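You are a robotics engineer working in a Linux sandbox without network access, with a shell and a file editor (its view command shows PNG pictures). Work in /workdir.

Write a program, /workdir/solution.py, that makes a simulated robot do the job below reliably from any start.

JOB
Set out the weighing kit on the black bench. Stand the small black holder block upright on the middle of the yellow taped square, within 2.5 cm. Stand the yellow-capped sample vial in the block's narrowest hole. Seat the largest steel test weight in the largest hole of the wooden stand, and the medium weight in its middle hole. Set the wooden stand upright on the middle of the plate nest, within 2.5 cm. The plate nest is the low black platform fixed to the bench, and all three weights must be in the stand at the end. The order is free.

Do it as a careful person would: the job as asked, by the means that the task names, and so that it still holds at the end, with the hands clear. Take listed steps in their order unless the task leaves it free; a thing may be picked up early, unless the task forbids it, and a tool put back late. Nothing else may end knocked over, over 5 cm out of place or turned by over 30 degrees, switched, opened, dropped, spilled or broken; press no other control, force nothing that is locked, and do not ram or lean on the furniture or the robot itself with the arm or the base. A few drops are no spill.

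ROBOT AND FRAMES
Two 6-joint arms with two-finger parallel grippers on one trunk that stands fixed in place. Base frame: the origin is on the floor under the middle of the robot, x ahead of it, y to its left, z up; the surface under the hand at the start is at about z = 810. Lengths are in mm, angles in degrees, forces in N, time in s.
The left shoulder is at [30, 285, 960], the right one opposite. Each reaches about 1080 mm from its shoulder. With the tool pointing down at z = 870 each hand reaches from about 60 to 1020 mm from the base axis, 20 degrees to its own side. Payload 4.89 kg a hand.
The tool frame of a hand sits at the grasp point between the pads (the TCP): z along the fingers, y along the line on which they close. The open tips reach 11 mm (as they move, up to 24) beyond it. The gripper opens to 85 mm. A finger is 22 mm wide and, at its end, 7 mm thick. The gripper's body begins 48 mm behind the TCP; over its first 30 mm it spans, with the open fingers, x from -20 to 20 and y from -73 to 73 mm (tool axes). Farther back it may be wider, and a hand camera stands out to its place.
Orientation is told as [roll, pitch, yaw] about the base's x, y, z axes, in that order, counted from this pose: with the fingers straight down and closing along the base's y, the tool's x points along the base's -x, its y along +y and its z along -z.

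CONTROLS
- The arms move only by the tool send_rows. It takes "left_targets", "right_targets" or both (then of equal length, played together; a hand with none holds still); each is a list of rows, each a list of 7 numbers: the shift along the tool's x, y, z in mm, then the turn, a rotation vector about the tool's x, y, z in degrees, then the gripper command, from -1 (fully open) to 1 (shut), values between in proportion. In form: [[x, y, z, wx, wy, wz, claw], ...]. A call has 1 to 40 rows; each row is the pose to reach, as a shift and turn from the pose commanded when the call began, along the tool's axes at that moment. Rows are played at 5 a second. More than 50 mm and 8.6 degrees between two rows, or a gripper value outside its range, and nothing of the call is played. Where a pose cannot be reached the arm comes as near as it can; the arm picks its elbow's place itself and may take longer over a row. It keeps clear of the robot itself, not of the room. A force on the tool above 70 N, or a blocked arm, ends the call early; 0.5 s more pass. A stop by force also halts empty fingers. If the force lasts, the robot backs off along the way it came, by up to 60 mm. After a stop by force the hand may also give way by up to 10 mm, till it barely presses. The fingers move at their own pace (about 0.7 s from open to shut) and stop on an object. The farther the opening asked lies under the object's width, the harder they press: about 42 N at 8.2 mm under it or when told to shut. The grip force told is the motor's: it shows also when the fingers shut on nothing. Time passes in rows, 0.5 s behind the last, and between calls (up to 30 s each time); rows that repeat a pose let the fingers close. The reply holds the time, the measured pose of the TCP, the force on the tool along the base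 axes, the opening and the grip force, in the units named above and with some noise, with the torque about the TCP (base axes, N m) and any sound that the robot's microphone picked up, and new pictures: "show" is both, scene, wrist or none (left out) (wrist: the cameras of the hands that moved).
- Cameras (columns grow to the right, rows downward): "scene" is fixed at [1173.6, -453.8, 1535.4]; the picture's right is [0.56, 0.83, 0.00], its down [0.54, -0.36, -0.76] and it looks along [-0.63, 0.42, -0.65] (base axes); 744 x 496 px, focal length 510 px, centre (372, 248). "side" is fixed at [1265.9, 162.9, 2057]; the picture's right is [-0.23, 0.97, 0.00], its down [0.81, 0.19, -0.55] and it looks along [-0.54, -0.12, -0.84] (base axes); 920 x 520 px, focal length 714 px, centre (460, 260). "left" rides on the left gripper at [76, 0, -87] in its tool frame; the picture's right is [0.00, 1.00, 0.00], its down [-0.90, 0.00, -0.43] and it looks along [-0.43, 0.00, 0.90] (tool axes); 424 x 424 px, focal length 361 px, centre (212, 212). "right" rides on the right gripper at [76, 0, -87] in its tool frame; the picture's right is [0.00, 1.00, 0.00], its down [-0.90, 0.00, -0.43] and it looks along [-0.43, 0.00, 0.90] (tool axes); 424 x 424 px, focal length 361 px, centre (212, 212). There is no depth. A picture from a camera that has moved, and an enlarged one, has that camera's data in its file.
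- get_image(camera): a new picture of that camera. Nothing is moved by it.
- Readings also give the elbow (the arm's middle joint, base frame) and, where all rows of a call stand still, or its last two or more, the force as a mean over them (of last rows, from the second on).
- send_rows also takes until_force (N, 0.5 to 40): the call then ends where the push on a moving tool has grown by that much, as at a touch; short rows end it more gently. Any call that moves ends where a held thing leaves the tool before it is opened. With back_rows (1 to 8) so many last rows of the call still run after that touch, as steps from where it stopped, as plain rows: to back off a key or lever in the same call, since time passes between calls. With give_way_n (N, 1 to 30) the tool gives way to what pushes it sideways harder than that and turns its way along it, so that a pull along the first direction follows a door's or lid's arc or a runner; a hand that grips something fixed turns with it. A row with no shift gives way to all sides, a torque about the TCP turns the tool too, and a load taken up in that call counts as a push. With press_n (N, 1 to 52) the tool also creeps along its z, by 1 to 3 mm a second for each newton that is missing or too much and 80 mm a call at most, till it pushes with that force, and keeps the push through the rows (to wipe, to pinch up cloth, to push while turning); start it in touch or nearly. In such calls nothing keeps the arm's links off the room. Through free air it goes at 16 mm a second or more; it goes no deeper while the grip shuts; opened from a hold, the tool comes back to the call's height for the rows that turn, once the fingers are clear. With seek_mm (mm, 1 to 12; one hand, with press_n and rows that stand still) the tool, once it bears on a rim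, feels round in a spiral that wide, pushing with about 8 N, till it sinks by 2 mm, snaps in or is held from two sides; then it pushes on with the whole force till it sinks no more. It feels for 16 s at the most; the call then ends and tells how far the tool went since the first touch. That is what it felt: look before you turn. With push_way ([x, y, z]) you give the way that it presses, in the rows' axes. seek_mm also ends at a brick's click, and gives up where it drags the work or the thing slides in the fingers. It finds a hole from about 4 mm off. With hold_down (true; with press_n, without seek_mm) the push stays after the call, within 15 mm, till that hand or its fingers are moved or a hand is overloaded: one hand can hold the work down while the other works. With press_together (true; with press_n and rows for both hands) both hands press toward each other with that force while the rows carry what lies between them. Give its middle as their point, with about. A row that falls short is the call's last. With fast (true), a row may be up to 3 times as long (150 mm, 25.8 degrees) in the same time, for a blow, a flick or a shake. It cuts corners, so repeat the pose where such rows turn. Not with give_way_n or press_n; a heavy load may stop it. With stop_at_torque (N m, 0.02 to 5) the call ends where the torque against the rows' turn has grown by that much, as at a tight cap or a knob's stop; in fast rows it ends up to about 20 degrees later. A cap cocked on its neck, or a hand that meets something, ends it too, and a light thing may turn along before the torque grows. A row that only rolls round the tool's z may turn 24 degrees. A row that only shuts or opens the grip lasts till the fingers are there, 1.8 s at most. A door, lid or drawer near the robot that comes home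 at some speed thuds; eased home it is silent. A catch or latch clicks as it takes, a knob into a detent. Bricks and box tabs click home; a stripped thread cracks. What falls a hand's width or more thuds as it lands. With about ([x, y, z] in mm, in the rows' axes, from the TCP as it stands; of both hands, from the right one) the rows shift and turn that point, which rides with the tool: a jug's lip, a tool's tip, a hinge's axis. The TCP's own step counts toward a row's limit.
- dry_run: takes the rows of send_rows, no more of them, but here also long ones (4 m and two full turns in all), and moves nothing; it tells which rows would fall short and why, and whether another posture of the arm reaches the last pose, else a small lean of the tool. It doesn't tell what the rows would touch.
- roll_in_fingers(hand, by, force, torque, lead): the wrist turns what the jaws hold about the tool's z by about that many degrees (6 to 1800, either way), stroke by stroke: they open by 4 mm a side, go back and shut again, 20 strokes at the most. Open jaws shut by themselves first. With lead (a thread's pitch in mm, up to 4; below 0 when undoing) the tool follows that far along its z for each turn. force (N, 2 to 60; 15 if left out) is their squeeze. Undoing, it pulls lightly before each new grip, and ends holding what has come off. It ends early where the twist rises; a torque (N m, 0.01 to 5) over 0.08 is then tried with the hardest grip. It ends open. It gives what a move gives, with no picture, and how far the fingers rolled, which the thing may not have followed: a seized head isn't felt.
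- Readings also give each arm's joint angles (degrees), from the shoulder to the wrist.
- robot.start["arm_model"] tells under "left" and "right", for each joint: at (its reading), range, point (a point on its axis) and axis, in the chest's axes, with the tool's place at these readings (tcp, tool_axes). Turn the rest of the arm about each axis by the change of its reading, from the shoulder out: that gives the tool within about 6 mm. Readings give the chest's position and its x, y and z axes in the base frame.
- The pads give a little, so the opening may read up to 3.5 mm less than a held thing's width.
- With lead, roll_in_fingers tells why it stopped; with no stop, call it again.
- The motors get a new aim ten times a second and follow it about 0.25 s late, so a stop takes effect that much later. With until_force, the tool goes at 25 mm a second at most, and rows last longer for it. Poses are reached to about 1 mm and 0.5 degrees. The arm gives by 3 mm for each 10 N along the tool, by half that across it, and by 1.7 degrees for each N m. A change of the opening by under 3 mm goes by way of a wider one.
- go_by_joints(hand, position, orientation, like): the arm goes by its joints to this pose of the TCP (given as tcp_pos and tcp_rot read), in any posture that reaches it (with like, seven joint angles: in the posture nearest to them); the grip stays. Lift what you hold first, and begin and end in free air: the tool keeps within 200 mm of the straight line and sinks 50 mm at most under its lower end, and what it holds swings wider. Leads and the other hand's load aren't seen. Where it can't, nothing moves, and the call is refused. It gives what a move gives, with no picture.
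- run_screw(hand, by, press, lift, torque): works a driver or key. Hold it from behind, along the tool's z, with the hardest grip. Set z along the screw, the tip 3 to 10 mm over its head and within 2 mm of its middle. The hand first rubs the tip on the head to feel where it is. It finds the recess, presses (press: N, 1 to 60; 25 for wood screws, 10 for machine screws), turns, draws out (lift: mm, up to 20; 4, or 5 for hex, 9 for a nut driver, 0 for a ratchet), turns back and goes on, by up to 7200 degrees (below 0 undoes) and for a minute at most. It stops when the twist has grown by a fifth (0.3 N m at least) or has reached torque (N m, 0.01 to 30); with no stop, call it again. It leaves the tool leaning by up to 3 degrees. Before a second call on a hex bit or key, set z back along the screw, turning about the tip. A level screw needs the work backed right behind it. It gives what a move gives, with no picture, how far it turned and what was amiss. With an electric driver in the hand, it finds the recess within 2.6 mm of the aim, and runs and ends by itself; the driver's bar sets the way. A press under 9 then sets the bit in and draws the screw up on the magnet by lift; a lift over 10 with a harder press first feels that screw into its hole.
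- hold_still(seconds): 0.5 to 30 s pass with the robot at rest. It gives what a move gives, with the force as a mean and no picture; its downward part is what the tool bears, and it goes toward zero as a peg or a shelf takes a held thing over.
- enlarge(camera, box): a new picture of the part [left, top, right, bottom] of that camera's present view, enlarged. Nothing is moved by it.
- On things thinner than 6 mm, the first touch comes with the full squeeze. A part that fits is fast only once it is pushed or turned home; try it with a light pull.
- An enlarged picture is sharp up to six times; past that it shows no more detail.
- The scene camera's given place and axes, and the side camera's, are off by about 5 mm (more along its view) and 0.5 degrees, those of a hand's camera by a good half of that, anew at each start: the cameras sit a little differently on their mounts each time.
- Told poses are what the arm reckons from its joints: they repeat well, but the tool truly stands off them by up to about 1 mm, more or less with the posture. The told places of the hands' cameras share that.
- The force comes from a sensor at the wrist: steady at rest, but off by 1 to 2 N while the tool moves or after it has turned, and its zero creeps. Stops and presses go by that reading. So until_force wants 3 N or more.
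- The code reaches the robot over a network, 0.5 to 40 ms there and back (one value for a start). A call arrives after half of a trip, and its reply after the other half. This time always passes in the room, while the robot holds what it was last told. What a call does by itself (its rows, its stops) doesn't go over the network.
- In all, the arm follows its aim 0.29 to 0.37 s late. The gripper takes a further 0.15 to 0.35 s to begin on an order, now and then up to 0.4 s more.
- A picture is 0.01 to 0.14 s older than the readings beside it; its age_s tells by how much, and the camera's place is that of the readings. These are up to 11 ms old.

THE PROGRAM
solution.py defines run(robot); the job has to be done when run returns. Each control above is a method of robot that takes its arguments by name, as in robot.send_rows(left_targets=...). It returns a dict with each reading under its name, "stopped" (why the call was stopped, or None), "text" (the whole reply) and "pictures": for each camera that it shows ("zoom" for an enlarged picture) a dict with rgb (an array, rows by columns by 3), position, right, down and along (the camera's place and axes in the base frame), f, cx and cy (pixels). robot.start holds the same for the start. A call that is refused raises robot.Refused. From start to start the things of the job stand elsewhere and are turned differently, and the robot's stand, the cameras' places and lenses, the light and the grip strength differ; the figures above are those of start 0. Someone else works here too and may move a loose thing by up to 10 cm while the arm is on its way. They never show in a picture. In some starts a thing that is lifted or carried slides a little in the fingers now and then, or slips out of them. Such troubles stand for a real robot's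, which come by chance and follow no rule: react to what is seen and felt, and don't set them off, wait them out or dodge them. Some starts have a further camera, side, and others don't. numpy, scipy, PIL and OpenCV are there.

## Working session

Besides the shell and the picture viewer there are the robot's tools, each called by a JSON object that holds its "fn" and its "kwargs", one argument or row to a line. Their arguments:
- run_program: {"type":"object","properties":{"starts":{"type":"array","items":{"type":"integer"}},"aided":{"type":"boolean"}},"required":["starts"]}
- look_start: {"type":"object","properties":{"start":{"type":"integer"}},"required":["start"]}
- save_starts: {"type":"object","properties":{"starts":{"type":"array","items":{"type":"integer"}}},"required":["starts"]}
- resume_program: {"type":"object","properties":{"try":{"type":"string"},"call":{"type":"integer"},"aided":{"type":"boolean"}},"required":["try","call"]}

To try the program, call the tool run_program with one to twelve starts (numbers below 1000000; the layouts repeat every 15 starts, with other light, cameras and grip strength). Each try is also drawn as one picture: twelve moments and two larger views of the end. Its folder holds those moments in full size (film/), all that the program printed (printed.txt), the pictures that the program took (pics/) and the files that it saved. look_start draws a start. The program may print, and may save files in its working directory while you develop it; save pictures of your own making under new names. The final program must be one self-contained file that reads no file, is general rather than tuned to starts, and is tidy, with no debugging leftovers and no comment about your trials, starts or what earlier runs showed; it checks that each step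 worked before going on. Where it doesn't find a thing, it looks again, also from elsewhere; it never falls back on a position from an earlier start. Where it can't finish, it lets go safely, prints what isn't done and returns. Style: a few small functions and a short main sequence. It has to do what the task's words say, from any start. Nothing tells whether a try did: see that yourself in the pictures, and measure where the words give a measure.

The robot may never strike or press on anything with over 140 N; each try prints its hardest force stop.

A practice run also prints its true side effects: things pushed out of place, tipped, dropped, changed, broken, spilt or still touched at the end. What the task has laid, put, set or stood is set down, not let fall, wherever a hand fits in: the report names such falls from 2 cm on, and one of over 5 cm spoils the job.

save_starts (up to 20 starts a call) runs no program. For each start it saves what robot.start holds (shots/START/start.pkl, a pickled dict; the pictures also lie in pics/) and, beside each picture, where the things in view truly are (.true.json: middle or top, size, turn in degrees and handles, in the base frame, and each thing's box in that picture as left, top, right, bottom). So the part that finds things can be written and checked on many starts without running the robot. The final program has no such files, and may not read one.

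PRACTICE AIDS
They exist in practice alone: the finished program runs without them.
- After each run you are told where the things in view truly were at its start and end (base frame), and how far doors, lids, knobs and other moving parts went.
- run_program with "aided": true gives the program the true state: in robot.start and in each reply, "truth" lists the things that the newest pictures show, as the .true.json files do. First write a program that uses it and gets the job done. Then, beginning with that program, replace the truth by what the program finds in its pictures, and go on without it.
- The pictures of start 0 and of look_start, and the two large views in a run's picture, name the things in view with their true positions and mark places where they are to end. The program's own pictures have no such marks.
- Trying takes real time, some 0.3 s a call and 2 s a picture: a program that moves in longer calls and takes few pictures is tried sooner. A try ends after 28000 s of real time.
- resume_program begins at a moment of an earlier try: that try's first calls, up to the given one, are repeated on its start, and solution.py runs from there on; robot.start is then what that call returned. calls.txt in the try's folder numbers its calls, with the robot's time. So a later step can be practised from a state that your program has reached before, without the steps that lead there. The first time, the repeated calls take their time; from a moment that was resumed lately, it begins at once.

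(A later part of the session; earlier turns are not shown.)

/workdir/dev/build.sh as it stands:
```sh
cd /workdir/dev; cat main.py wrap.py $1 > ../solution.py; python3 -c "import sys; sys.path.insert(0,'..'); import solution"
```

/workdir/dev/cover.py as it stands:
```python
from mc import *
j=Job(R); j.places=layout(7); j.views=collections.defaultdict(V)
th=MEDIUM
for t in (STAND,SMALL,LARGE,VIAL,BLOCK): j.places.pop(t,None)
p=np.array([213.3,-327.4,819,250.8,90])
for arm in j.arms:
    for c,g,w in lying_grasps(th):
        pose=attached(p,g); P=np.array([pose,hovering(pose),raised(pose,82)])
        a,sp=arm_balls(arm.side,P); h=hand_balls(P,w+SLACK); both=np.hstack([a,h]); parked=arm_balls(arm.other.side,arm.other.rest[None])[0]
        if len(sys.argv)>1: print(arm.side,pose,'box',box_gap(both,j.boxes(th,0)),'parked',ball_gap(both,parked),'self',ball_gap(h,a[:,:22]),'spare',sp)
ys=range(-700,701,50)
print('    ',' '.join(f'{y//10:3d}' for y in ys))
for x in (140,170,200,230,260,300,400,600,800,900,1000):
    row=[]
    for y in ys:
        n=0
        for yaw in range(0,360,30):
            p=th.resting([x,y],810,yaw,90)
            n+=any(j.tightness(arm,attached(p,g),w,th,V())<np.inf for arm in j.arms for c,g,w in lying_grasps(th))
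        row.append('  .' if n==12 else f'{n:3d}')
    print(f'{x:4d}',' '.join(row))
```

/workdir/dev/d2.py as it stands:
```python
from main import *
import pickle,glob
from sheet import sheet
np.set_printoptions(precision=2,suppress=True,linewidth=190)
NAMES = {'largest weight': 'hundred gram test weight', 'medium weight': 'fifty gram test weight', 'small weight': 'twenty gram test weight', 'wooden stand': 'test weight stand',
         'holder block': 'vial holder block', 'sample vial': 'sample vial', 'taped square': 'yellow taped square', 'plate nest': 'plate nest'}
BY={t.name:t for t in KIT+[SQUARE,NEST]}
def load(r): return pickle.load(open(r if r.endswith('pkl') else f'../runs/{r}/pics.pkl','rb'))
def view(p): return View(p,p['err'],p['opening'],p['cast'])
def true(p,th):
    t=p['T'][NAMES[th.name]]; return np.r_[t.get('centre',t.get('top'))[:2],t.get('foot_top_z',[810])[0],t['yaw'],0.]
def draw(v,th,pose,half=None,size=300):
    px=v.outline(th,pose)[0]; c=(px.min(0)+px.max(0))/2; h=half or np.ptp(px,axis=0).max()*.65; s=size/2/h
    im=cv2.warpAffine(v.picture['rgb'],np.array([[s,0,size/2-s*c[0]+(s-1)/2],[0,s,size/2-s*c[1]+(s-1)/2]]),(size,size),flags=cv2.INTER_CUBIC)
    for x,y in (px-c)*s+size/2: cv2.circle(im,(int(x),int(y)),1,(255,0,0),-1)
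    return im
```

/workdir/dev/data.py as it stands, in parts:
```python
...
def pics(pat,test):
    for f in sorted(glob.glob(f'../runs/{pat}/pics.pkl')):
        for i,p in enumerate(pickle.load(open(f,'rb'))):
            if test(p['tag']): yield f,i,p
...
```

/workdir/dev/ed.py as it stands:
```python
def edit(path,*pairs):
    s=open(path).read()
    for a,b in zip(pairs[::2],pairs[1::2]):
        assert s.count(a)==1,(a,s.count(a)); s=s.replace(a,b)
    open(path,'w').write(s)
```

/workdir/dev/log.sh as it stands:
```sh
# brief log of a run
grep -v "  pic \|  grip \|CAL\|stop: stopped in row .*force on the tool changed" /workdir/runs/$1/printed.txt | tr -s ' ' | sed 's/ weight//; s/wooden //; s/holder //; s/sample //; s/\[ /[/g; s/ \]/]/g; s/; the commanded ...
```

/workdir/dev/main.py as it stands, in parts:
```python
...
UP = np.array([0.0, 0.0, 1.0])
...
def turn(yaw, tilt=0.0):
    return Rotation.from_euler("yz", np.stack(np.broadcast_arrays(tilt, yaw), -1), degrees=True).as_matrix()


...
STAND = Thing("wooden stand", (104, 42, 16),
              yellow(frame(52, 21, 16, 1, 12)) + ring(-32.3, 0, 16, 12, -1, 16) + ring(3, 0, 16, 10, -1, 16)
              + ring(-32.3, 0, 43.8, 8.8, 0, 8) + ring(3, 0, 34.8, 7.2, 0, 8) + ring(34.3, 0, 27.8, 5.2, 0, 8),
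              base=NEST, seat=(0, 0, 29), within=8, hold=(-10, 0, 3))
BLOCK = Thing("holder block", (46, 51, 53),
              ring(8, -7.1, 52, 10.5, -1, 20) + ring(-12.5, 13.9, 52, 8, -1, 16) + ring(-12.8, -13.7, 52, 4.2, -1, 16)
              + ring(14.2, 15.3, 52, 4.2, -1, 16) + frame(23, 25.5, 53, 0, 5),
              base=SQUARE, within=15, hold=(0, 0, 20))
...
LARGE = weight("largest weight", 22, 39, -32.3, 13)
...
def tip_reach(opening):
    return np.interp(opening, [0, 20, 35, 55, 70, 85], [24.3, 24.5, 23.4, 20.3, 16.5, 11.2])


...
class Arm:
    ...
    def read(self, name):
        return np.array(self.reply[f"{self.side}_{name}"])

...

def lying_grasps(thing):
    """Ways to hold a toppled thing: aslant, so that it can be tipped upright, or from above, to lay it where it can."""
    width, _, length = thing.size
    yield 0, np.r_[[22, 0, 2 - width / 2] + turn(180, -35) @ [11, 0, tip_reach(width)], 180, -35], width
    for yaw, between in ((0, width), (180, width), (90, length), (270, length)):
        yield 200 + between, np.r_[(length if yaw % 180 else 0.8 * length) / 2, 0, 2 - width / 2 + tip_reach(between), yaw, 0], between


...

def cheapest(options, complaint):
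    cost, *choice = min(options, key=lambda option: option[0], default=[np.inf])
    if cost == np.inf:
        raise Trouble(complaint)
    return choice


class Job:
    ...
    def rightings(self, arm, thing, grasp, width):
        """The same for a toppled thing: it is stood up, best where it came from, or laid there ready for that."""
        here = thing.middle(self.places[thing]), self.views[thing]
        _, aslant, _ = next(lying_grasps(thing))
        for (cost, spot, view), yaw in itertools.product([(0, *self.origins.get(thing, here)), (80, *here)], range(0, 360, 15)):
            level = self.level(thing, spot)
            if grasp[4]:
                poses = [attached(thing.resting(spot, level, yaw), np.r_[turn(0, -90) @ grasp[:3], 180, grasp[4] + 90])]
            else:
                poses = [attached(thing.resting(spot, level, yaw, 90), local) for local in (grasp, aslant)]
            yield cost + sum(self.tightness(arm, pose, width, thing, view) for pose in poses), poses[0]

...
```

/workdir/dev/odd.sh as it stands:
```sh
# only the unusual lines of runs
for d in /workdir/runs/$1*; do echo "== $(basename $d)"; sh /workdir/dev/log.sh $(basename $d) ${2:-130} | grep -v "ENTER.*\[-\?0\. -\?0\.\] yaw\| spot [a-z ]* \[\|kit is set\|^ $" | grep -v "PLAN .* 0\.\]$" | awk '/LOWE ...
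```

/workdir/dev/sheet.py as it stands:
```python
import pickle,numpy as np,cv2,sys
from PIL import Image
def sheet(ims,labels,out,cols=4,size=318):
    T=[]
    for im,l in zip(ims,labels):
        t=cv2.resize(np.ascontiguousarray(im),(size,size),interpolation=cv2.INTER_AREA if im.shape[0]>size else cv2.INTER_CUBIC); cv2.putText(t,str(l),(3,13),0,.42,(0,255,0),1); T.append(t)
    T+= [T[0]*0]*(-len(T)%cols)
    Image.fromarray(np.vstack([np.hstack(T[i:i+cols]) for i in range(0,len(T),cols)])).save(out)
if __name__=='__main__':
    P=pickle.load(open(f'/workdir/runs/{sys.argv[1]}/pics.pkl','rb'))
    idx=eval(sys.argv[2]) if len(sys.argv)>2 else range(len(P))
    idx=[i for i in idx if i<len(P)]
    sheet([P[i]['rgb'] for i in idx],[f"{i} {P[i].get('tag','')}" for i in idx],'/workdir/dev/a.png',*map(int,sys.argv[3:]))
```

View /workdir/dev/a.png

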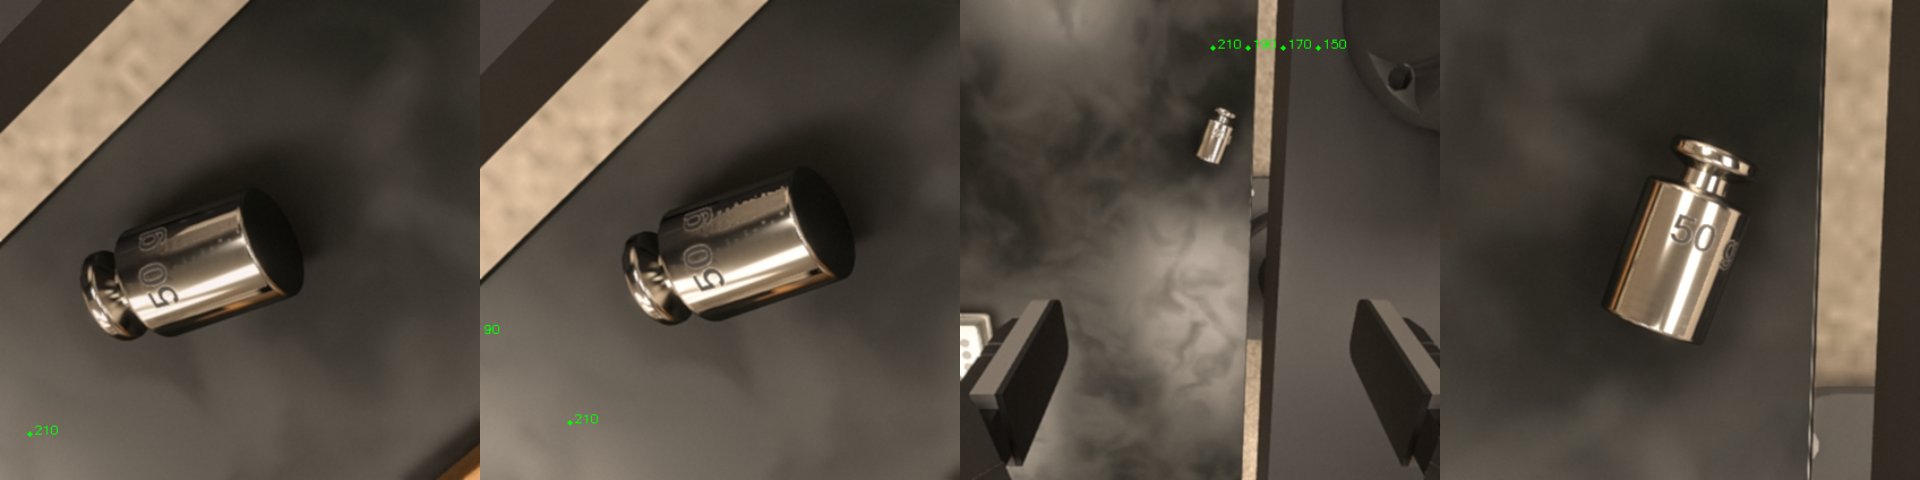

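```bash
cd /workdir/dev; cat > e.py <<'EOF'
from ed import edit
s=open('main.py').read()
a=s.index('def lying_grasps(thing):'); b=s.index('def cheapest(')
edit('main.py', s[a:b], '''def pinch(point, yaw, tilt, width):
    """The TCP's pose that brings the finger tips over a point, with their lower corners at its height."""
    tips = point + UP * 11 * abs(np.sin(np.radians(tilt)))
    return np.r_[tips + turn(yaw, tilt) @ UP * tip_reach(width), yaw, tilt]


def upright_grasps(thing):
    """Ways to hold a thing: a cost, the TCP's pose from the thing's foot, and the width between the pads."""
    yaws = range(0, 360, {STAND: 180, BLOCK: 90}.get(thing, 15))
    skews = (0, -10, 10, -20, 20) if thing is BLOCK else (0,)
    shifts = (0, -28, 28) if thing is STAND else (0,)
    tilts = (0, 15, 25, 35, 45, 55, 65, -15, -25, -35) if thing is BLOCK else (0, 15, -15, 30, -30)
    for yaw, skew, shift, tilt in itertools.product(yaws, skews, shifts, tilts):
        width = thing.size[yaw % 180 == 0]
        cost = 2 * abs(skew) + 6 * abs(shift) + abs(tilt) * (1 if thing is BLOCK else 3) + 30 * (tilt < 0)
        yield cost, pinch(thing.hold + np.r_[shift, 0, 0], yaw + skew, tilt, width), width


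def lying_grasps(thing):
    """The same for a toppled thing: first aslant, so that it can be tipped upright; else so as to lay it where it can."""
    width, _, length = thing.size
    yield 0, pinch([13, 0, 2 - width / 2], 180, -35, width), width
    for yaw, tilt in itertools.product(range(0, 360, 90), (0, 15, -15, 30, -30)):
        along, between = (0.5 * length, length) if yaw % 180 else (0.4 * length, width)
        yield 200 + between + 2 * abs(tilt), pinch([along, 0, 2 - width / 2], yaw, tilt, between), between


''',
'''            if grasp[4]:
''', '''            if np.allclose(grasp, aslant):
''')
EOF
python3 -c "
from main import *
print(next(lying_grasps(LARGE)))"; python3 e.py;  python3 -c "
from main import *
print(next(lying_grasps(LARGE)))"; python3 cover.py
```

```text
(0, array([ 2.69578257e+01, -6.07158532e-16,  1.72584236e+01,  1.80000000e+02,
       -3.50000000e+01]), 22)
(0, array([ 2.69684981e+01, -1.71064765e-15,  1.72584236e+01,  1.80000000e+02,
       -3.50000000e+01]), 22)
     -70 -65 -60 -55 -50 -45 -40 -35 -30 -25 -20 -15 -10  -5   0   5  10  15  20  25  30  35  40  45  50  55  60  65  70
 140   .   .   .   .  10   0   0   9   .   .   .   .   .   .   .   .   .   .   .   .   .   9   0   0  10   .   .   .   .
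 170   .   .   .   .   .   .  10   .   .   .   .   .   .   .   .   .   .   .   .   .   .   .  10   .   .   .   .   .   .
 200   .   .   .   .   .   .   .   .   .   .   .   .   .   .   .   .   .   .   .   .   .   .   .   .   .   .   .   .   .
 230   .   .   .   .   .   .   .   .   .   .   .   .   .   .   .   .   .   .   .   .   .   .   .   .   .   .   .   .   .
 260   .   .   .   .   .   .   .   .   .   .   .   .   .   .   .   .   .   .   .   .   .   .   .   .   .   .   .   .   .
 300   .   .   .   .   .   .   .   .   .   .   .   .   .   .   .   .   .   .   .   .   .   .   .   .   .   .   .   .   .
 400   .   .   .   .   .   .   .   .   .   .   .   .   .   .   .   .   .   .   .   .   .   .   .   .   .   .   .   .   .
 600   .   .   .   .   .   .   .   .   .   .   .   .   .   .   .   .   6   6   6   6   6   6   6   6   6   .   .   .   .
 800   0   0   0   0   .   .   .   .   .   .   3   0   0   .   .   .   0   0   0   0   0   0   0   0   0   4   .   .   .
 900   0   0   0   0   5   .   .   .   .   .   9   0   1   .   .   4   0   0   0   0   0   0   0   0   0   4   .   .   .
1000   0   0   0   0   4   4  11   .   4   0   0   0   4   0   5   9   8   8   9   9   9   9   9   .   .   .   .   .   .
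```

```bash
cd /workdir/dev; sh build.sh; (timeout 1500 python3 mc.py 5 1 > mc1.txt 2>&1 &) 
```

```text
(no output)
```

{"fn": "run_program", "kwargs": {
  "starts": [22,25,26,27,28,29],
  "aided": true
}}

```text
start 22: the program ran to its end; ended at 337 s after 247 calls; force stops 0; side effects: none; picture: runs/021_start22/film.png
truly, at the start (base frame, mm): vial holder block middle [1089.0, -440.0, 836.0], turned -92.0 degrees; yellow taped square top [492.0, -310.0, 810.0], turned -90.0 degrees; sample vial middle [608.0, -535.0, 833.0], turned -121.0 degrees; holder block narrow hole top [1103.0, -428.0, 835.0], turned -92.0 degrees; hundred gram test weight middle [444.0, -451.0, 829.0], turned 160.0 degrees; 100 gram hole of the stand top [281.0, -302.0, 816.0], turned -90.0 degrees; fifty gram test weight middle [266.0, -171.0, 825.0], turned -160.0 degrees; 50 gram hole of the stand top [281.0, -337.0, 816.0], turned -90.0 degrees; test weight stand middle [281.0, -334.0, 818.0], turned -90.0 degrees; plate nest top [734.0, -147.0, 839.0], turned -90.0 degrees; sample vial middle [448.0, 20.0, 836.0], turned -71.0 degrees; sample vial middle [448.0, 60.0, 836.0], turned -102.0 degrees; vial rack middle [418.0, 10.0, 824.0], turned -90.0 degrees; sample vial middle [388.0, 60.0, 836.0], turned -104.0 degrees; clamp valve middle [655.0, 168.0, 862.0], turned to 0.0 degrees (shut 0.0, open 90.0); microplate lid middle [405.0, -160.0, 823.0], turned -90.0 degrees
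truly, at the end (base frame, mm): vial holder block middle [498.0, -313.0, 836.0], turned -119.0 degrees; yellow taped square top [492.0, -310.0, 810.0], turned -90.0 degrees; sample vial middle [517.0, -308.0, 858.0], turned -121.0 degrees; holder block narrow hole top [516.0, -309.0, 835.0], turned -119.0 degrees; hundred gram test weight middle [736.0, -115.0, 864.0], turned 72.0 degrees; 100 gram hole of the stand top [736.0, -116.0, 845.0], turned -90.0 degrees; fifty gram test weight middle [736.0, -151.0, 860.0], turned 105.0 degrees; 50 gram hole of the stand top [736.0, -151.0, 845.0], turned -90.0 degrees; test weight stand middle [736.0, -148.0, 847.0], turned -90.0 degrees; plate nest top [734.0, -147.0, 839.0], turned -90.0 degrees
truly, parts that move: clamp valve turns from 0 (shut) to 90 (open) degrees: 0 at the start, 0 to 0 on the way, 0 at the end; front clamp jaw slides from -1 (shut) to 3 (open) mm: -1.1 at the start, -1.1 to -1.1 on the way, -1.1 at the end; rear clamp jaw slides from -1 (shut) to 3 (open) mm: -1.1 at the start, -1.1 to -1.1 on the way, -1.1 at the end; emergency stop slides from 0 (shut) to 6 (open) mm: 0 at the start, 0 to 0 on the way, 0 at the end; balance calibrate key slides from 0 (shut) to 2 (open) mm: -0 at the start, -0 to -0 on the way, -0 at the end; balance tare key slides from 0 (shut) to 2 (open) mm: -0 at the start, -0 to -0 on the way, -0 at the end

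start 25: the program ran to its end; ended at 312 s after 228 calls; force stops 0; side effects: none; picture: runs/021_start25/film.png
truly, at the start (base frame, mm): vial holder block middle [777.0, -94.0, 836.0], turned -124.0 degrees; yellow taped square top [492.0, -10.0, 810.0], turned -90.0 degrees; sample vial middle [383.0, -202.0, 833.0], turned 130.0 degrees; holder block narrow hole top [795.0, -91.0, 835.0], turned -124.0 degrees; hundred gram test weight middle [329.0, -183.0, 829.0], turned -166.0 degrees; 100 gram hole of the stand top [285.0, 67.0, 816.0], turned -90.0 degrees; fifty gram test weight middle [240.0, 158.0, 825.0], turned 0.0 degrees; 50 gram hole of the stand top [285.0, 32.0, 816.0], turned -90.0 degrees; test weight stand middle [285.0, 35.0, 818.0], turned -90.0 degrees; plate nest top [735.0, 153.0, 839.0], turned -90.0 degrees; emergency stop middle [731.0, 465.0, 899.0], slid to 0.0 (shut 0.0, open 6.0); glass vial middle [851.0, 163.0, 962.0], turned -60.0 degrees; front clamp jaw middle [830.0, 163.0, 925.0], slid to -1.1 (shut -1.0, open 3.0); clamp valve middle [655.0, 468.0, 862.0], turned to 0.0 degrees (shut 0.0, open 90.0); sample vial middle [464.0, 320.0, 836.0], turned -71.0 degrees; sample vial middle [464.0, 360.0, 836.0], turned -102.0 degrees
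truly, at the end (base frame, mm): vial holder block middle [494.0, -12.0, 836.0], turned -135.0 degrees; yellow taped square top [492.0, -10.0, 810.0], turned -90.0 degrees; sample vial middle [512.0, -13.0, 858.0], turned 129.0 degrees; holder block narrow hole top [512.0, -13.0, 835.0], turned -135.0 degrees; hundred gram test weight middle [736.0, 186.0, 864.0], turned -77.0 degrees; 100 gram hole of the stand top [737.0, 186.0, 845.0], turned -90.0 degrees; fifty gram test weight middle [736.0, 150.0, 860.0], turned -45.0 degrees; 50 gram hole of the stand top [737.0, 151.0, 845.0], turned -90.0 degrees; test weight stand middle [737.0, 154.0, 847.0], turned -90.0 degrees; plate nest top [735.0, 153.0, 839.0], turned -90.0 degrees
truly, parts that move: emergency stop slides from 0 (shut) to 6 (open) mm: 0 at the start, 0 to 0 on the way, 0 at the end; front clamp jaw slides from -1 (shut) to 3 (open) mm: -1.1 at the start, -1.1 to -1.1 on the way, -1.1 at the end; clamp valve turns from 0 (shut) to 90 (open) degrees: 0 at the start, 0 to 0 on the way, 0 at the end; rear clamp jaw slides from -1 (shut) to 3 (open) mm: -1.1 at the start, -1.1 to -1.1 on the way, -1.1 at the end

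start 26: the program ran to its end; ended at 316 s after 229 calls; force stops 0; side effects: none; picture: runs/021_start26/film.png
truly, at the start (base frame, mm): vial holder block middle [885.0, -48.0, 836.0], turned -92.0 degrees; yellow taped square top [492.0, 40.0, 810.0], turned -90.0 degrees; sample vial middle [366.0, 95.0, 833.0], turned 23.0 degrees; holder block narrow hole top [899.0, -36.0, 835.0], turned -92.0 degrees; hundred gram test weight middle [468.0, -36.0, 829.0], turned -4.0 degrees; 100 gram hole of the stand top [251.0, 104.0, 816.0], turned -90.0 degrees; fifty gram test weight middle [272.0, 196.0, 825.0], turned -172.0 degrees; 50 gram hole of the stand top [251.0, 69.0, 816.0], turned -90.0 degrees; test weight stand middle [251.0, 72.0, 818.0], turned -90.0 degrees; plate nest top [735.0, 203.0, 839.0], turned -90.0 degrees; sample vial middle [459.0, 370.0, 836.0], turned -71.0 degrees; sample vial middle [459.0, 410.0, 836.0], turned -102.0 degrees; vial rack middle [429.0, 360.0, 824.0], turned -90.0 degrees; sample vial middle [399.0, 410.0, 836.0], turned -104.0 degrees; microplate lid middle [416.0, 190.0, 823.0], turned -90.0 degrees; microplate middle [416.0, 190.0, 817.0], turned -90.0 degrees
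truly, at the end (base frame, mm): vial holder block middle [491.0, 40.0, 836.0], turned -90.0 degrees; yellow taped square top [492.0, 40.0, 810.0], turned -90.0 degrees; sample vial middle [504.0, 52.0, 858.0], turned 24.0 degrees; holder block narrow hole top [505.0, 52.0, 835.0], turned -90.0 degrees; hundred gram test weight middle [734.0, 235.0, 864.0], turned 10.0 degrees; 100 gram hole of the stand top [735.0, 234.0, 845.0], turned -91.0 degrees; fifty gram test weight middle [735.0, 199.0, 860.0], turned -143.0 degrees; 50 gram hole of the stand top [735.0, 199.0, 845.0], turned -91.0 degrees; test weight stand middle [735.0, 202.0, 847.0], turned -91.0 degrees; plate nest top [735.0, 203.0, 839.0], turned -90.0 degrees
truly, parts that move: front clamp jaw slides from -1 (shut) to 3 (open) mm: -1.1 at the start, -1.1 to -1.1 on the way, -1.1 at the end; rear clamp jaw slides from -1 (shut) to 3 (open) mm: -1.1 at the start, -1.1 to -1.1 on the way, -1.1 at the end; emergency stop slides from 0 (shut) to 6 (open) mm: 0 at the start, 0 to 0 on the way, 0 at the end

start 27: the program ran to its end; ended at 1010 s after 743 calls; force stops 0; side effects: none; picture: runs/021_start27/film.png
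truly, at the start (base frame, mm): vial holder block middle [901.0, -91.0, 836.0], turned -84.0 degrees; yellow taped square top [492.0, -60.0, 810.0], turned -90.0 degrees; sample vial middle [217.0, -226.0, 833.0], turned -24.0 degrees; holder block narrow hole top [913.0, -77.0, 835.0], turned -84.0 degrees; hundred gram test weight middle [422.0, -217.0, 829.0], turned 71.0 degrees; 100 gram hole of the stand top [228.0, -70.0, 816.0], turned -90.0 degrees; fifty gram test weight middle [240.0, -21.0, 825.0], turned -25.0 degrees; 50 gram hole of the stand top [228.0, -105.0, 816.0], turned -90.0 degrees; test weight stand middle [228.0, -102.0, 818.0], turned -90.0 degrees; plate nest top [735.0, 103.0, 839.0], turned -90.0 degrees; glass vial middle [851.0, 113.0, 962.0], turned -60.0 degrees; front clamp jaw middle [830.0, 113.0, 925.0], slid to -1.1 (shut -1.0, open 3.0); sample vial middle [475.0, 270.0, 836.0], turned -71.0 degrees; rear clamp jaw middle [873.0, 113.0, 925.0], slid to -1.1 (shut -1.0, open 3.0); sample vial middle [475.0, 310.0, 836.0], turned -102.0 degrees; vial rack middle [445.0, 260.0, 824.0], turned -90.0 degrees
truly, at the end (base frame, mm): vial holder block middle [493.0, -62.0, 836.0], turned -91.0 degrees; yellow taped square top [492.0, -60.0, 810.0], turned -90.0 degrees; sample vial middle [506.0, -50.0, 858.0], turned -25.0 degrees; holder block narrow hole top [506.0, -50.0, 835.0], turned -91.0 degrees; hundred gram test weight middle [729.0, 133.0, 866.0], turned -159.0 degrees; 100 gram hole of the stand top [737.0, 133.0, 845.0], turned -86.0 degrees; fifty gram test weight middle [739.0, 99.0, 860.0], turned 81.0 degrees; 50 gram hole of the stand top [739.0, 98.0, 845.0], turned -86.0 degrees; test weight stand middle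 [739.0, 101.0, 847.0], turned -86.0 degrees; plate nest top [735.0, 103.0, 839.0], turned -90.0 degrees
truly, parts that move: front clamp jaw slides from -1 (shut) to 3 (open) mm: -1.1 at the start, -1.1 to -1.1 on the way, -1.1 at the end; rear clamp jaw slides from -1 (shut) to 3 (open) mm: -1.1 at the start, -1.1 to -1.1 on the way, -1.1 at the end; emergency stop slides from 0 (shut) to 6 (open) mm: 0 at the start, 0 to 0 on the way, 0 at the end; clamp valve turns from 0 (shut) to 90 (open) degrees: 0 at the start, 0 to 0 on the way, 0 at the end; air pump switch turns from 0 (shut) to 90 (open) degrees: 0 at the start, 0 to 0 on the way, 0 at the end; shaker heat dial turns from -60 (shut) to 60 (open) degrees: -60 at the start, -60 to -60 on the way, -60 at the end; shaker run key slides from 0 (shut) to 2 (open) mm: -0 at the start, -0 to -0 on the way, -0 at the end

start 28: the program ran to its end; ended at 337 s after 235 calls; force stops 0; side effects: none; picture: runs/021_start28/film.png
truly, at the start (base frame, mm): vial holder block middle [774.0, -102.0, 836.0], turned 114.0 degrees; yellow taped square top [492.0, -10.0, 810.0], turned -90.0 degrees; sample vial middle [603.0, -110.0, 833.0], turned -19.0 degrees; holder block narrow hole top [767.0, -119.0, 835.0], turned 114.0 degrees; hundred gram test weight middle [287.0, -32.0, 829.0], turned 162.0 degrees; 100 gram hole of the stand top [226.0, 87.0, 816.0], turned -90.0 degrees; fifty gram test weight middle [253.0, 190.0, 825.0], turned 62.0 degrees; 50 gram hole of the stand top [226.0, 52.0, 816.0], turned -90.0 degrees; test weight stand middle [226.0, 55.0, 818.0], turned -90.0 degrees; plate nest top [734.0, 154.0, 839.0], turned -90.0 degrees; sample vial middle [482.0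, 320.0, 836.0], turned -71.0 degrees; sample vial middle [482.0, 360.0, 836.0], turned -102.0 degrees; microplate lid middle [439.0, 140.0, 823.0], turned -90.0 degrees; vial rack middle [452.0, 310.0, 824.0], turned -90.0 degrees; glass vial middle [851.0, 163.0, 962.0], turned -60.0 degrees; front clamp jaw middle [830.0, 163.0, 925.0], slid to -1.1 (shut -1.0, open 3.0)
truly, at the end (base frame, mm): vial holder block middle [492.0, -11.0, 836.0], turned 134.0 degrees; yellow taped square top [492.0, -10.0, 810.0], turned -90.0 degrees; sample vial middle [491.0, -30.0, 858.0], turned -17.0 degrees; holder block narrow hole top [491.0, -30.0, 835.0], turned 134.0 degrees; hundred gram test weight middle [736.0, 184.0, 864.0], turned 73.0 degrees; 100 gram hole of the stand top [736.0, 184.0, 845.0], turned -90.0 degrees; fifty gram test weight middle [736.0, 150.0, 860.0], turned 152.0 degrees; 50 gram hole of the stand top [737.0, 149.0, 845.0], turned -90.0 degrees; test weight stand middle [737.0, 152.0, 847.0], turned -90.0 degrees; plate nest top [734.0, 154.0, 839.0], turned -90.0 degrees
truly, parts that move: front clamp jaw slides from -1 (shut) to 3 (open) mm: -1.1 at the start, -1.1 to -1.1 on the way, -1.1 at the end; rear clamp jaw slides from -1 (shut) to 3 (open) mm: -1.1 at the start, -1.1 to -1.1 on the way, -1.1 at the end; emergency stop slides from 0 (shut) to 6 (open) mm: 0 at the start, 0 to 0 on the way, 0 at the end

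start 29: the program ran to its end; ended at 388 s after 265 calls; force stops 0; side effects: none; picture: runs/021_start29/film.png
truly, at the start (base frame, mm): vial holder block middle [944.0, -38.0, 836.0], turned 82.0 degrees; yellow taped square top [492.0, -10.0, 810.0], turned -90.0 degrees; sample vial middle [584.0, -301.0, 833.0], turned -152.0 degrees; holder block narrow hole top [929.0, -49.0, 835.0], turned 82.0 degrees; hundred gram test weight middle [370.0, -180.0, 829.0], turned -163.0 degrees; 100 gram hole of the stand top [351.0, -10.0, 816.0], turned -90.0 degrees; fifty gram test weight middle [227.0, 155.0, 825.0], turned 125.0 degrees; 50 gram hole of the stand top [351.0, -45.0, 816.0], turned -90.0 degrees; test weight stand middle [351.0, -42.0, 818.0], turned -90.0 degrees; plate nest top [734.0, 154.0, 839.0], turned -90.0 degrees; microplate lid middle [372.0, 140.0, 823.0], turned -90.0 degrees; twenty gram test weight middle [351.0, -76.0, 827.0], turned -90.0 degrees; microplate middle [372.0, 140.0, 817.0], turned -90.0 degrees; front clamp jaw middle [830.0, 163.0, 925.0], slid to -1.1 (shut -1.0, open 3.0); glass vial middle [851.0, 163.0, 962.0], turned -60.0 degrees; sample vial middle [415.0, 320.0, 836.0], turned -71.0 degrees
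truly, at the end (base frame, mm): vial holder block middle [493.0, -12.0, 836.0], turned 60.0 degrees; yellow taped square top [492.0, -10.0, 810.0], turned -90.0 degrees; sample vial middle [475.0, -17.0, 858.0], turned -151.0 degrees; holder block narrow hole top [475.0, -16.0, 835.0], turned 60.0 degrees; hundred gram test weight middle [736.0, 185.0, 864.0], turned -74.0 degrees; 100 gram hole of the stand top [735.0, 185.0, 845.0], turned -90.0 degrees; fifty gram test weight middle [735.0, 151.0, 860.0], turned -145.0 degrees; 50 gram hole of the stand top [736.0, 150.0, 845.0], turned -90.0 degrees; test weight stand middle [736.0, 153.0, 847.0], turned -90.0 degrees; plate nest top [734.0, 154.0, 839.0], turned -90.0 degrees
truly, parts that move: front clamp jaw slides from -1 (shut) to 3 (open) mm: -1.1 at the start, -1.1 to -1.1 on the way, -1.1 at the end; rear clamp jaw slides from -1 (shut) to 3 (open) mm: -1.1 at the start, -1.1 to -1.1 on the way, -1.1 at the end; emergency stop slides from 0 (shut) to 6 (open) mm: 0 at the start, 0 to 0 on the way, 0 at the end; clamp valve turns from 0 (shut) to 90 (open) degrees: 0 at the start, 0 to 0 on the way, 0 at the end
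```

```bash
cd /workdir; rm -rf runs/*/pics; sh dev/odd.sh 021 | grep -v "TRAVEL\|^stopped in"; cat dev/mc1.txt | cut -c1-200
```

```text
== 021_start22
[79 106s] stop: stopped in row 10 (right hand): the held thing left the tool
the largest is not in the fingers
[103 143s] ENTER largest right [0.1 -0.4] yaw [-90. 0.] base yaw 270
[162 220s] LOWERED stand off [0. -0.4 4.1] open 42.1 19.4 F [-0.5 0. -1.4] true [736. -148. 839. -90. 0.]
[171 235s] PLAN block right [1077. -434.9 854.1 -21.9 -35.] [-4.3 -11.7 44.1 70. -35.]
[194 281s] PLAN vial right [607.7 -528.1 863.5 90. 15.] [0. 6.3 53.5 90. 15.]
[213 313s] ENTER vial right [-0.1 0.4] yaw [90.5 15.] base yaw 241
== 021_start25
== 021_start26
[149 217s] PLAN block left [879.3 -47.6 853.8 -1.5 -15.] [-0. -5.6 43.8 90. -15.]
[195 291s] ENTER vial left [-0.4 -0.1] yaw [-0. 0.] base yaw 270
== 021_start27
[93 139s] ENTER largest right [1. -0.1] yaw [89.8 0.] base yaw 270
the medium is not in the fingers
[117 166s] spot medium NO true [333. -57. 810. -20. 0.]
[179 268s] ENTER medium right [2.3 -0.8] yaw [89.5 0.] base yaw 270
[181 272s] LOWERED medium off [0.6 2.4 0.5] open 17.6 21.8 F [0.3 0.1 0.5] true [230. -105. 816. 76. 3.]
[192 277s] spot stand NO true [230. -102. 810. -88. 0.]
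[209 302s] stop: stopped in row 9 (right hand): the held thing left the tool
[216 308s] spot stand NO true [288. -83. 810. -95. 0.]
[250 352s] LOWERED stand off [-0.3 0.1 3.2] open 42.0 27.4 F [-0.3 0. -1.6] true [737. 102. 839. -90. 0.]
[259 360s] PLAN block left [888.7 -92.4 854.1 6.1 -35.] [-0. -12.4 44.1 90. -35.]
[275 399s] LOWERED block off [-0. 0.1 8.1] open 46.0 26.4 F [0.3 0. 0.8] true [492. -61. 810. -90. 0.]
[308 454s] ENTER vial right [0.8 -0.2] yaw [-0.4 0.] base yaw 270
the largest is not in the fingers
[342 508s] spot largest NO true [729. 133. 843. -159. 46.]
the largest was not found
[552 760s] spot largest NO true [729. 133. 843. -159. 46.]
the largest was not found
Not in place: largest
== 021_start28
[201 312s] ENTER vial right [-0.6 0.9] yaw [0.8 0.] base yaw 136
[203 317s] LOWERED vial off [-1.1 0.9 1.3] open 14.9 28.5 F [-0.2 0.1 0.4] true [491. -29. 836. -18. 1.]
== 021_start29
[156 240s] spot stand NO true [351. -42. 810. -90. 0.]
[190 278s] PLAN block left [931. -35.8 854.1 -7.7 -35.] [0. 12.4 44.1 270. -35.]
[(('holder block', 'ok'), 15), (('largest weight', 'ok'), 7), (('largest weight lying', 'ok'), 6), (('largest weight lying', 'turned'), 2), (('medium weight', 'ok'), 6), (('medium weight lying', 'ok')
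```

```bash
cd /workdir; grep -v "force on the tool changed" runs/021_start27/printed.txt | tr -s ' ' | sed 's/ weight//; s/wooden //' | awk '{n=substr($1,2)+0; if (n==0) n=p; p=n; if ((n>=125 && n<=256) || (n>=318 && n<=350)) print}' | cut -c1-130; cd dev; python3 - <<'EOF'
import pickle
P=pickle.load(open('../runs/021_start27/pics.pkl','rb'))
print([(i,p['n'],p['tag'][:4]) for i,p in enumerate(P) if 209<p['n']<256 or 318<p['n']<345])
EOF
```

```text
[126 178s] grip 34.0 34.0 [333. -57.3 906.9 0.1 0.1]
[129 184s] grip 9 18.0 [333.7 -57.9 846.9 -0.3 -0.2]
[133 190s] pic 65 stand 0.70 [ 228.6 -103. 810. 269.5 0. ]
[133 190s] spot stand [ 228.6 -103. 810. 269.5 0. ] true [ 228. -102. 810. -90. 0.]
[179 268s] ENTER medium right [ 2.3 -0.8] yaw [89.5 0. ] base yaw 270
[181 272s] LOWERED medium off [0.6 2.4 0.5] open 17.6 21.8 F [0.3 0.1 0.5] true [ 230. -105. 816. 76. 3.]
[182 273s] grip 34.0 33.6 [ 229.2 -103.6 853. 89.4 -0.3]
[186 277s] pic 67 stand 0.60 [ 230.8 -105.4 810. 271.4 0. ]
[186 277s] spot stand [ 230.8 -105.4 810. 271.4 0. ] true [ 230. -102. 810. -88. 0.]
[188 277s] pic 69 medium 0.49 [ 230.3 -106.3 816. 0. 0. ]
[188 277s] spot medium [ 230.3 -106.3 816. 0. 0. ] true [ 230. -105. 816. 76. 0.]
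[190 277s] pic 71 stand 0.46 [ 230.8 -107.1 810. 271.3 0. ]
[191 277s] pic 72 stand 0.45 [ 230.8 -107.6 810. 271.4 0. ]
[192 277s] pic 73 stand 0.47 [ 230.8 -107.3 810. 271.4 0. ]
[192 277s] spot stand NO true [ 230. -102. 810. -88. 0.]
[195 280s] pic 75 stand 0.76 [ 230.9 -103.2 810. 271.4 0. ]
[195 280s] spot stand [ 230.9 -103.2 810. 271.4 0. ] true [ 230. -102. 810. -88. 0.]
[197 280s] pic 77 small 0.76 [ 231.6 -137.6 816. 0. 0. ]
[197 280s] spot small [ 231.6 -137.6 816. 0. 0. ] true [ 231. -136. 816. -89. 0.]
[199 280s] pic 79 stand 0.74 [ 230.8 -103.3 810. 271.5 0. ]
[199 280s] spot stand [ 230.8 -103.3 810. 271.5 0. ] true [ 230. -102. 810. -88. 0.]
[199 280s] PLAN stand right [230.6 -93.3 835.3 -88.5 0. ] [-10. 0. 25.3 0. 0. ]
[202 288s] pic 81 stand 0.66 [ 230.4 -102.5 810. 271.4 0. ]
[202 288s] spot stand [ 230.4 -102.5 810. 271.4 0. ] true [ 230. -102. 810. -88. 0.]
[204 291s] grip 58.0 58.0 [230.2 -92.4 895.2 -88.5 0.1]
[207 297s] grip 33 42.0 [229.6 -92. 835.1 -88.5 -0.3]
[209 302s] stop: stopped in row 9 (right hand): the held thing left the tool; the commanded pose is now the measured 
[209 302s] TRAVEL right [399.4 -24.9 917.9 -89. 0.2] [736.6 110.5 936.3 -90.4 0. ] [ 34.3 10.5 0. 113.3 123.9 89.9 123.3] []
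[210 304s] grip 58.0 58.0 [397.5 -25.8 917.2 -89. 0.1]
stopped in row 9 (right hand): the held thing left the tool; the commanded pose is now the measured one
[214 308s] pic 83 stand 0.18 [391.6 -51.4 810. 177.5 0. ]
[215 308s] pic 84 stand 0.26 [488.3 -24.3 810. 180. 0. ]
[216 308s] pic 85 stand 0.27 [488.3 -24.3 810. 179.9 0. ]
[216 308s] spot stand NO true [288. -83. 810. -95. 0.]
[219 310s] pic 87 stand 0.17 [392.6 -31.5 810. 179.8 0. ]
[220 310s] pic 88 stand 0.29 [457.4 -55.4 810. 90.1 0. ]
[221 310s] pic 89 stand 0.28 [457.2 -55.4 810. 270.5 0. ]
[221 310s] spot stand NO true [288. -83. 810. -95. 0.]
[224 313s] pic 91 stand 0.18 [393.4 -32.4 810. 179.7 0. ]
[225 313s] pic 92 stand 0.26 [517.8 -57.1 810. 89.7 0. ]
[226 313s] pic 93 stand 0.29 [457.6 -58.8 810. 270.6 0. ]
[226 313s] spot stand NO true [288. -83. 810. -95. 0.]
[229 317s] pic 95 stand 0.15 [389.7 -49.4 810. 179.7 0. ]
[230 317s] pic 96 stand 0.55 [287.6 -83.3 810. 265.1 0. ]
[231 317s] pic 97 stand 0.57 [287.6 -83.2 810. 265.1 0. ]
[231 317s] spot stand NO true [288. -83. 810. -95. 0.]
[234 320s] pic 99 stand 0.15 [391. -48.7 810. 177.2 0. ]
[235 320s] pic 100 stand 0.31 [455.4 -60.3 810. 269.8 0. ]
[236 320s] pic 101 stand 0.71 [288.5 -83.4 810. 265.2 0. ]
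[236 320s] spot stand [288.5 -83.4 810. 265.2 0. ] true [288. -83. 810. -95. 0.]
[236 320s] PLAN stand right [289.3 -73.5 835.3 85.2 0. ] [-10. 0. 25.3 180. 0. ]
[239 328s] pic 103 stand 0.59 [288.1 -84.7 810. 265.1 0. ]
[239 328s] spot stand [288.1 -84.7 810. 265.1 0. ] true [288. -83. 810. -95. 0.]
[241 331s] grip 58.0 58.0 [289.4 -74.6 895.2 85. 0. ]
[244 337s] grip 33 42.0 [288.3 -74.7 835.5 85.4 0. ]
[250 352s] LOWERED stand off [-0.3 0.1 3.2] open 42.0 27.4 F [-0.3 0. -1.6] true [737. 102. 839. -90. 0.]
[251 353s] grip 58.0 58.3 [736.3 110.6 867.6 89.6 0. ]
[255 357s] pic 105 stand 0.58 [737.4 100.7 839. 269.5 0. ]
[255 357s] spot stand [737.4 100.7 839. 269.5 0. ] true [737. 102. 839. -90. 0.]
[321 468s] pic 126 stand 0.68 [737.3 101.3 839. 269.5 0. ]
[321 468s] spot stand [737.3 101.3 839. 269.5 0. ] true [737. 102. 839. -90. 0.]
[323 468s] pic 128 largest 0.29 [735.3 131.6 845. 0. 0. ]
[324 468s] pic 129 largest 0.25 [728. 70. 855. 0. 0.]
[325 468s] pic 130 largest 0.69 [757.1 134.4 856. 179.9 90. ]
[325 468s] pic 130 medium 0.45 [750.7 135. 864. 178.9 90. ]
[325 468s] pic 130 small 0.36 [757. 147.1 861.5 180. 90. ]
[325 468s] pic 130 other vial 0.40 [722.5 105.4 862.5 89. 90. ]
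[325 468s] spot largest [757.1 134.4 856. 179.9 90. ] true [ 732. 134. 843. -153. 62.]
[325 468s] PLAN largest left [737.6 134.4 869.8 89.9 0. ] [ 19.5 0. 13.8 270. 0. ]
[328 476s] pic 132 largest 0.49 [756.5 133. 856. 180.1 90. ]
[329 476s] pic 133 largest 0.58 [755.8 134.5 856. 183.6 90. ]
[329 476s] pic 133 medium 0.58 [727.5 133.1 864. 1. 90. ]
[329 476s] pic 133 small 0.42 [740.1 148.4 861.5 358.8 90. ]
[329 476s] pic 133 other vial 0.38 [751.8 107.3 862.5 90.1 90. ]
[329 476s] spot largest [755.8 134.5 856. 183.6 90. ] true [ 732. 134. 843. -153. 62.]
[332 491s] grip 55.0 55.2 [736.2 133.2 929.8 93.5 -0.2]
[335 502s] grip 30 46.4 [736.7 132.9 872.2 93.9 -0.2]
[336 504s] grip 55.0 55.2 [736.9 132.9 872.2 93.9 -0.2]
the largest is not in the fingers
[340 508s] pic 135 stand 0.66 [739. 102. 839. 273.3 0. ]
[340 508s] spot stand [739. 102. 839. 273.3 0. ] true [739. 101. 839. -86. 0.]
[342 508s] pic 137 largest 0.45 [755. 139. 866. 186.7 90. ]
[342 508s] spot largest NO true [ 729. 133. 843. -159. 46.]
[345 511s] pic 139 largest 0.55 [756.7 146.1 866. 187.1 90. ]
[346 511s] pic 140 largest 0.43 [710.3 135. 856. 0.1 90. ]
[347 511s] pic 141 largest 0.54 [756.8 145.4 866. 186. 90. ]
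[348 511s] pic 142 largest 0.43 [755.9 146.4 856. 182.8 90. ]
[349 511s] pic 143 largest 0.44 [823.8 133. 821. 269.6 90. ]
[349 511s] spot largest NO true [ 729. 133. 843. -159. 46.]
[(82, 213, 'full'), (83, 214, 'wood'), (84, 215, 'wood'), (85, 216, 'wood'), (86, 218, 'full'), (87, 219, 'wood'), (88, 220, 'wood'), (89, 221, 'wood'), (90, 223, 'full'), (91, 224, 'wood'), (92, 225, 'wood'), (93, 226, 'wood'), (94, 228, 'full'), (95, 229, 'wood'), (96, 230, 'wood'), (97, 231, 'wood'), (98, 233, 'full'), (99, 234, 'wood'), (100, 235, 'wood'), (101, 236, 'wood'), (102, 238, 'full'), (103, 239, 'wood'), (104, 254, 'full'), (105, 255, 'wood'), (125, 320, 'full'), (126, 321, 'wood'), (127, 322, 'full'), (128, 323, 'larg'), (129, 324, 'larg'), (130, 325, 'larg'), (131, 327, 'full'), (132, 328, 'larg'), (133, 329, 'larg'), (134, 339, 'full'), (135, 340, 'wood'), (136, 341, 'full'), (137, 342, 'larg'), (138, 344, 'full')]
```

```bash
cd /workdir/dev; python3 sheet.py 021_start27 "[64,65,71,75,101,103,126,130,133,135,137,139]" 4 330
```

```text
(no output)
```

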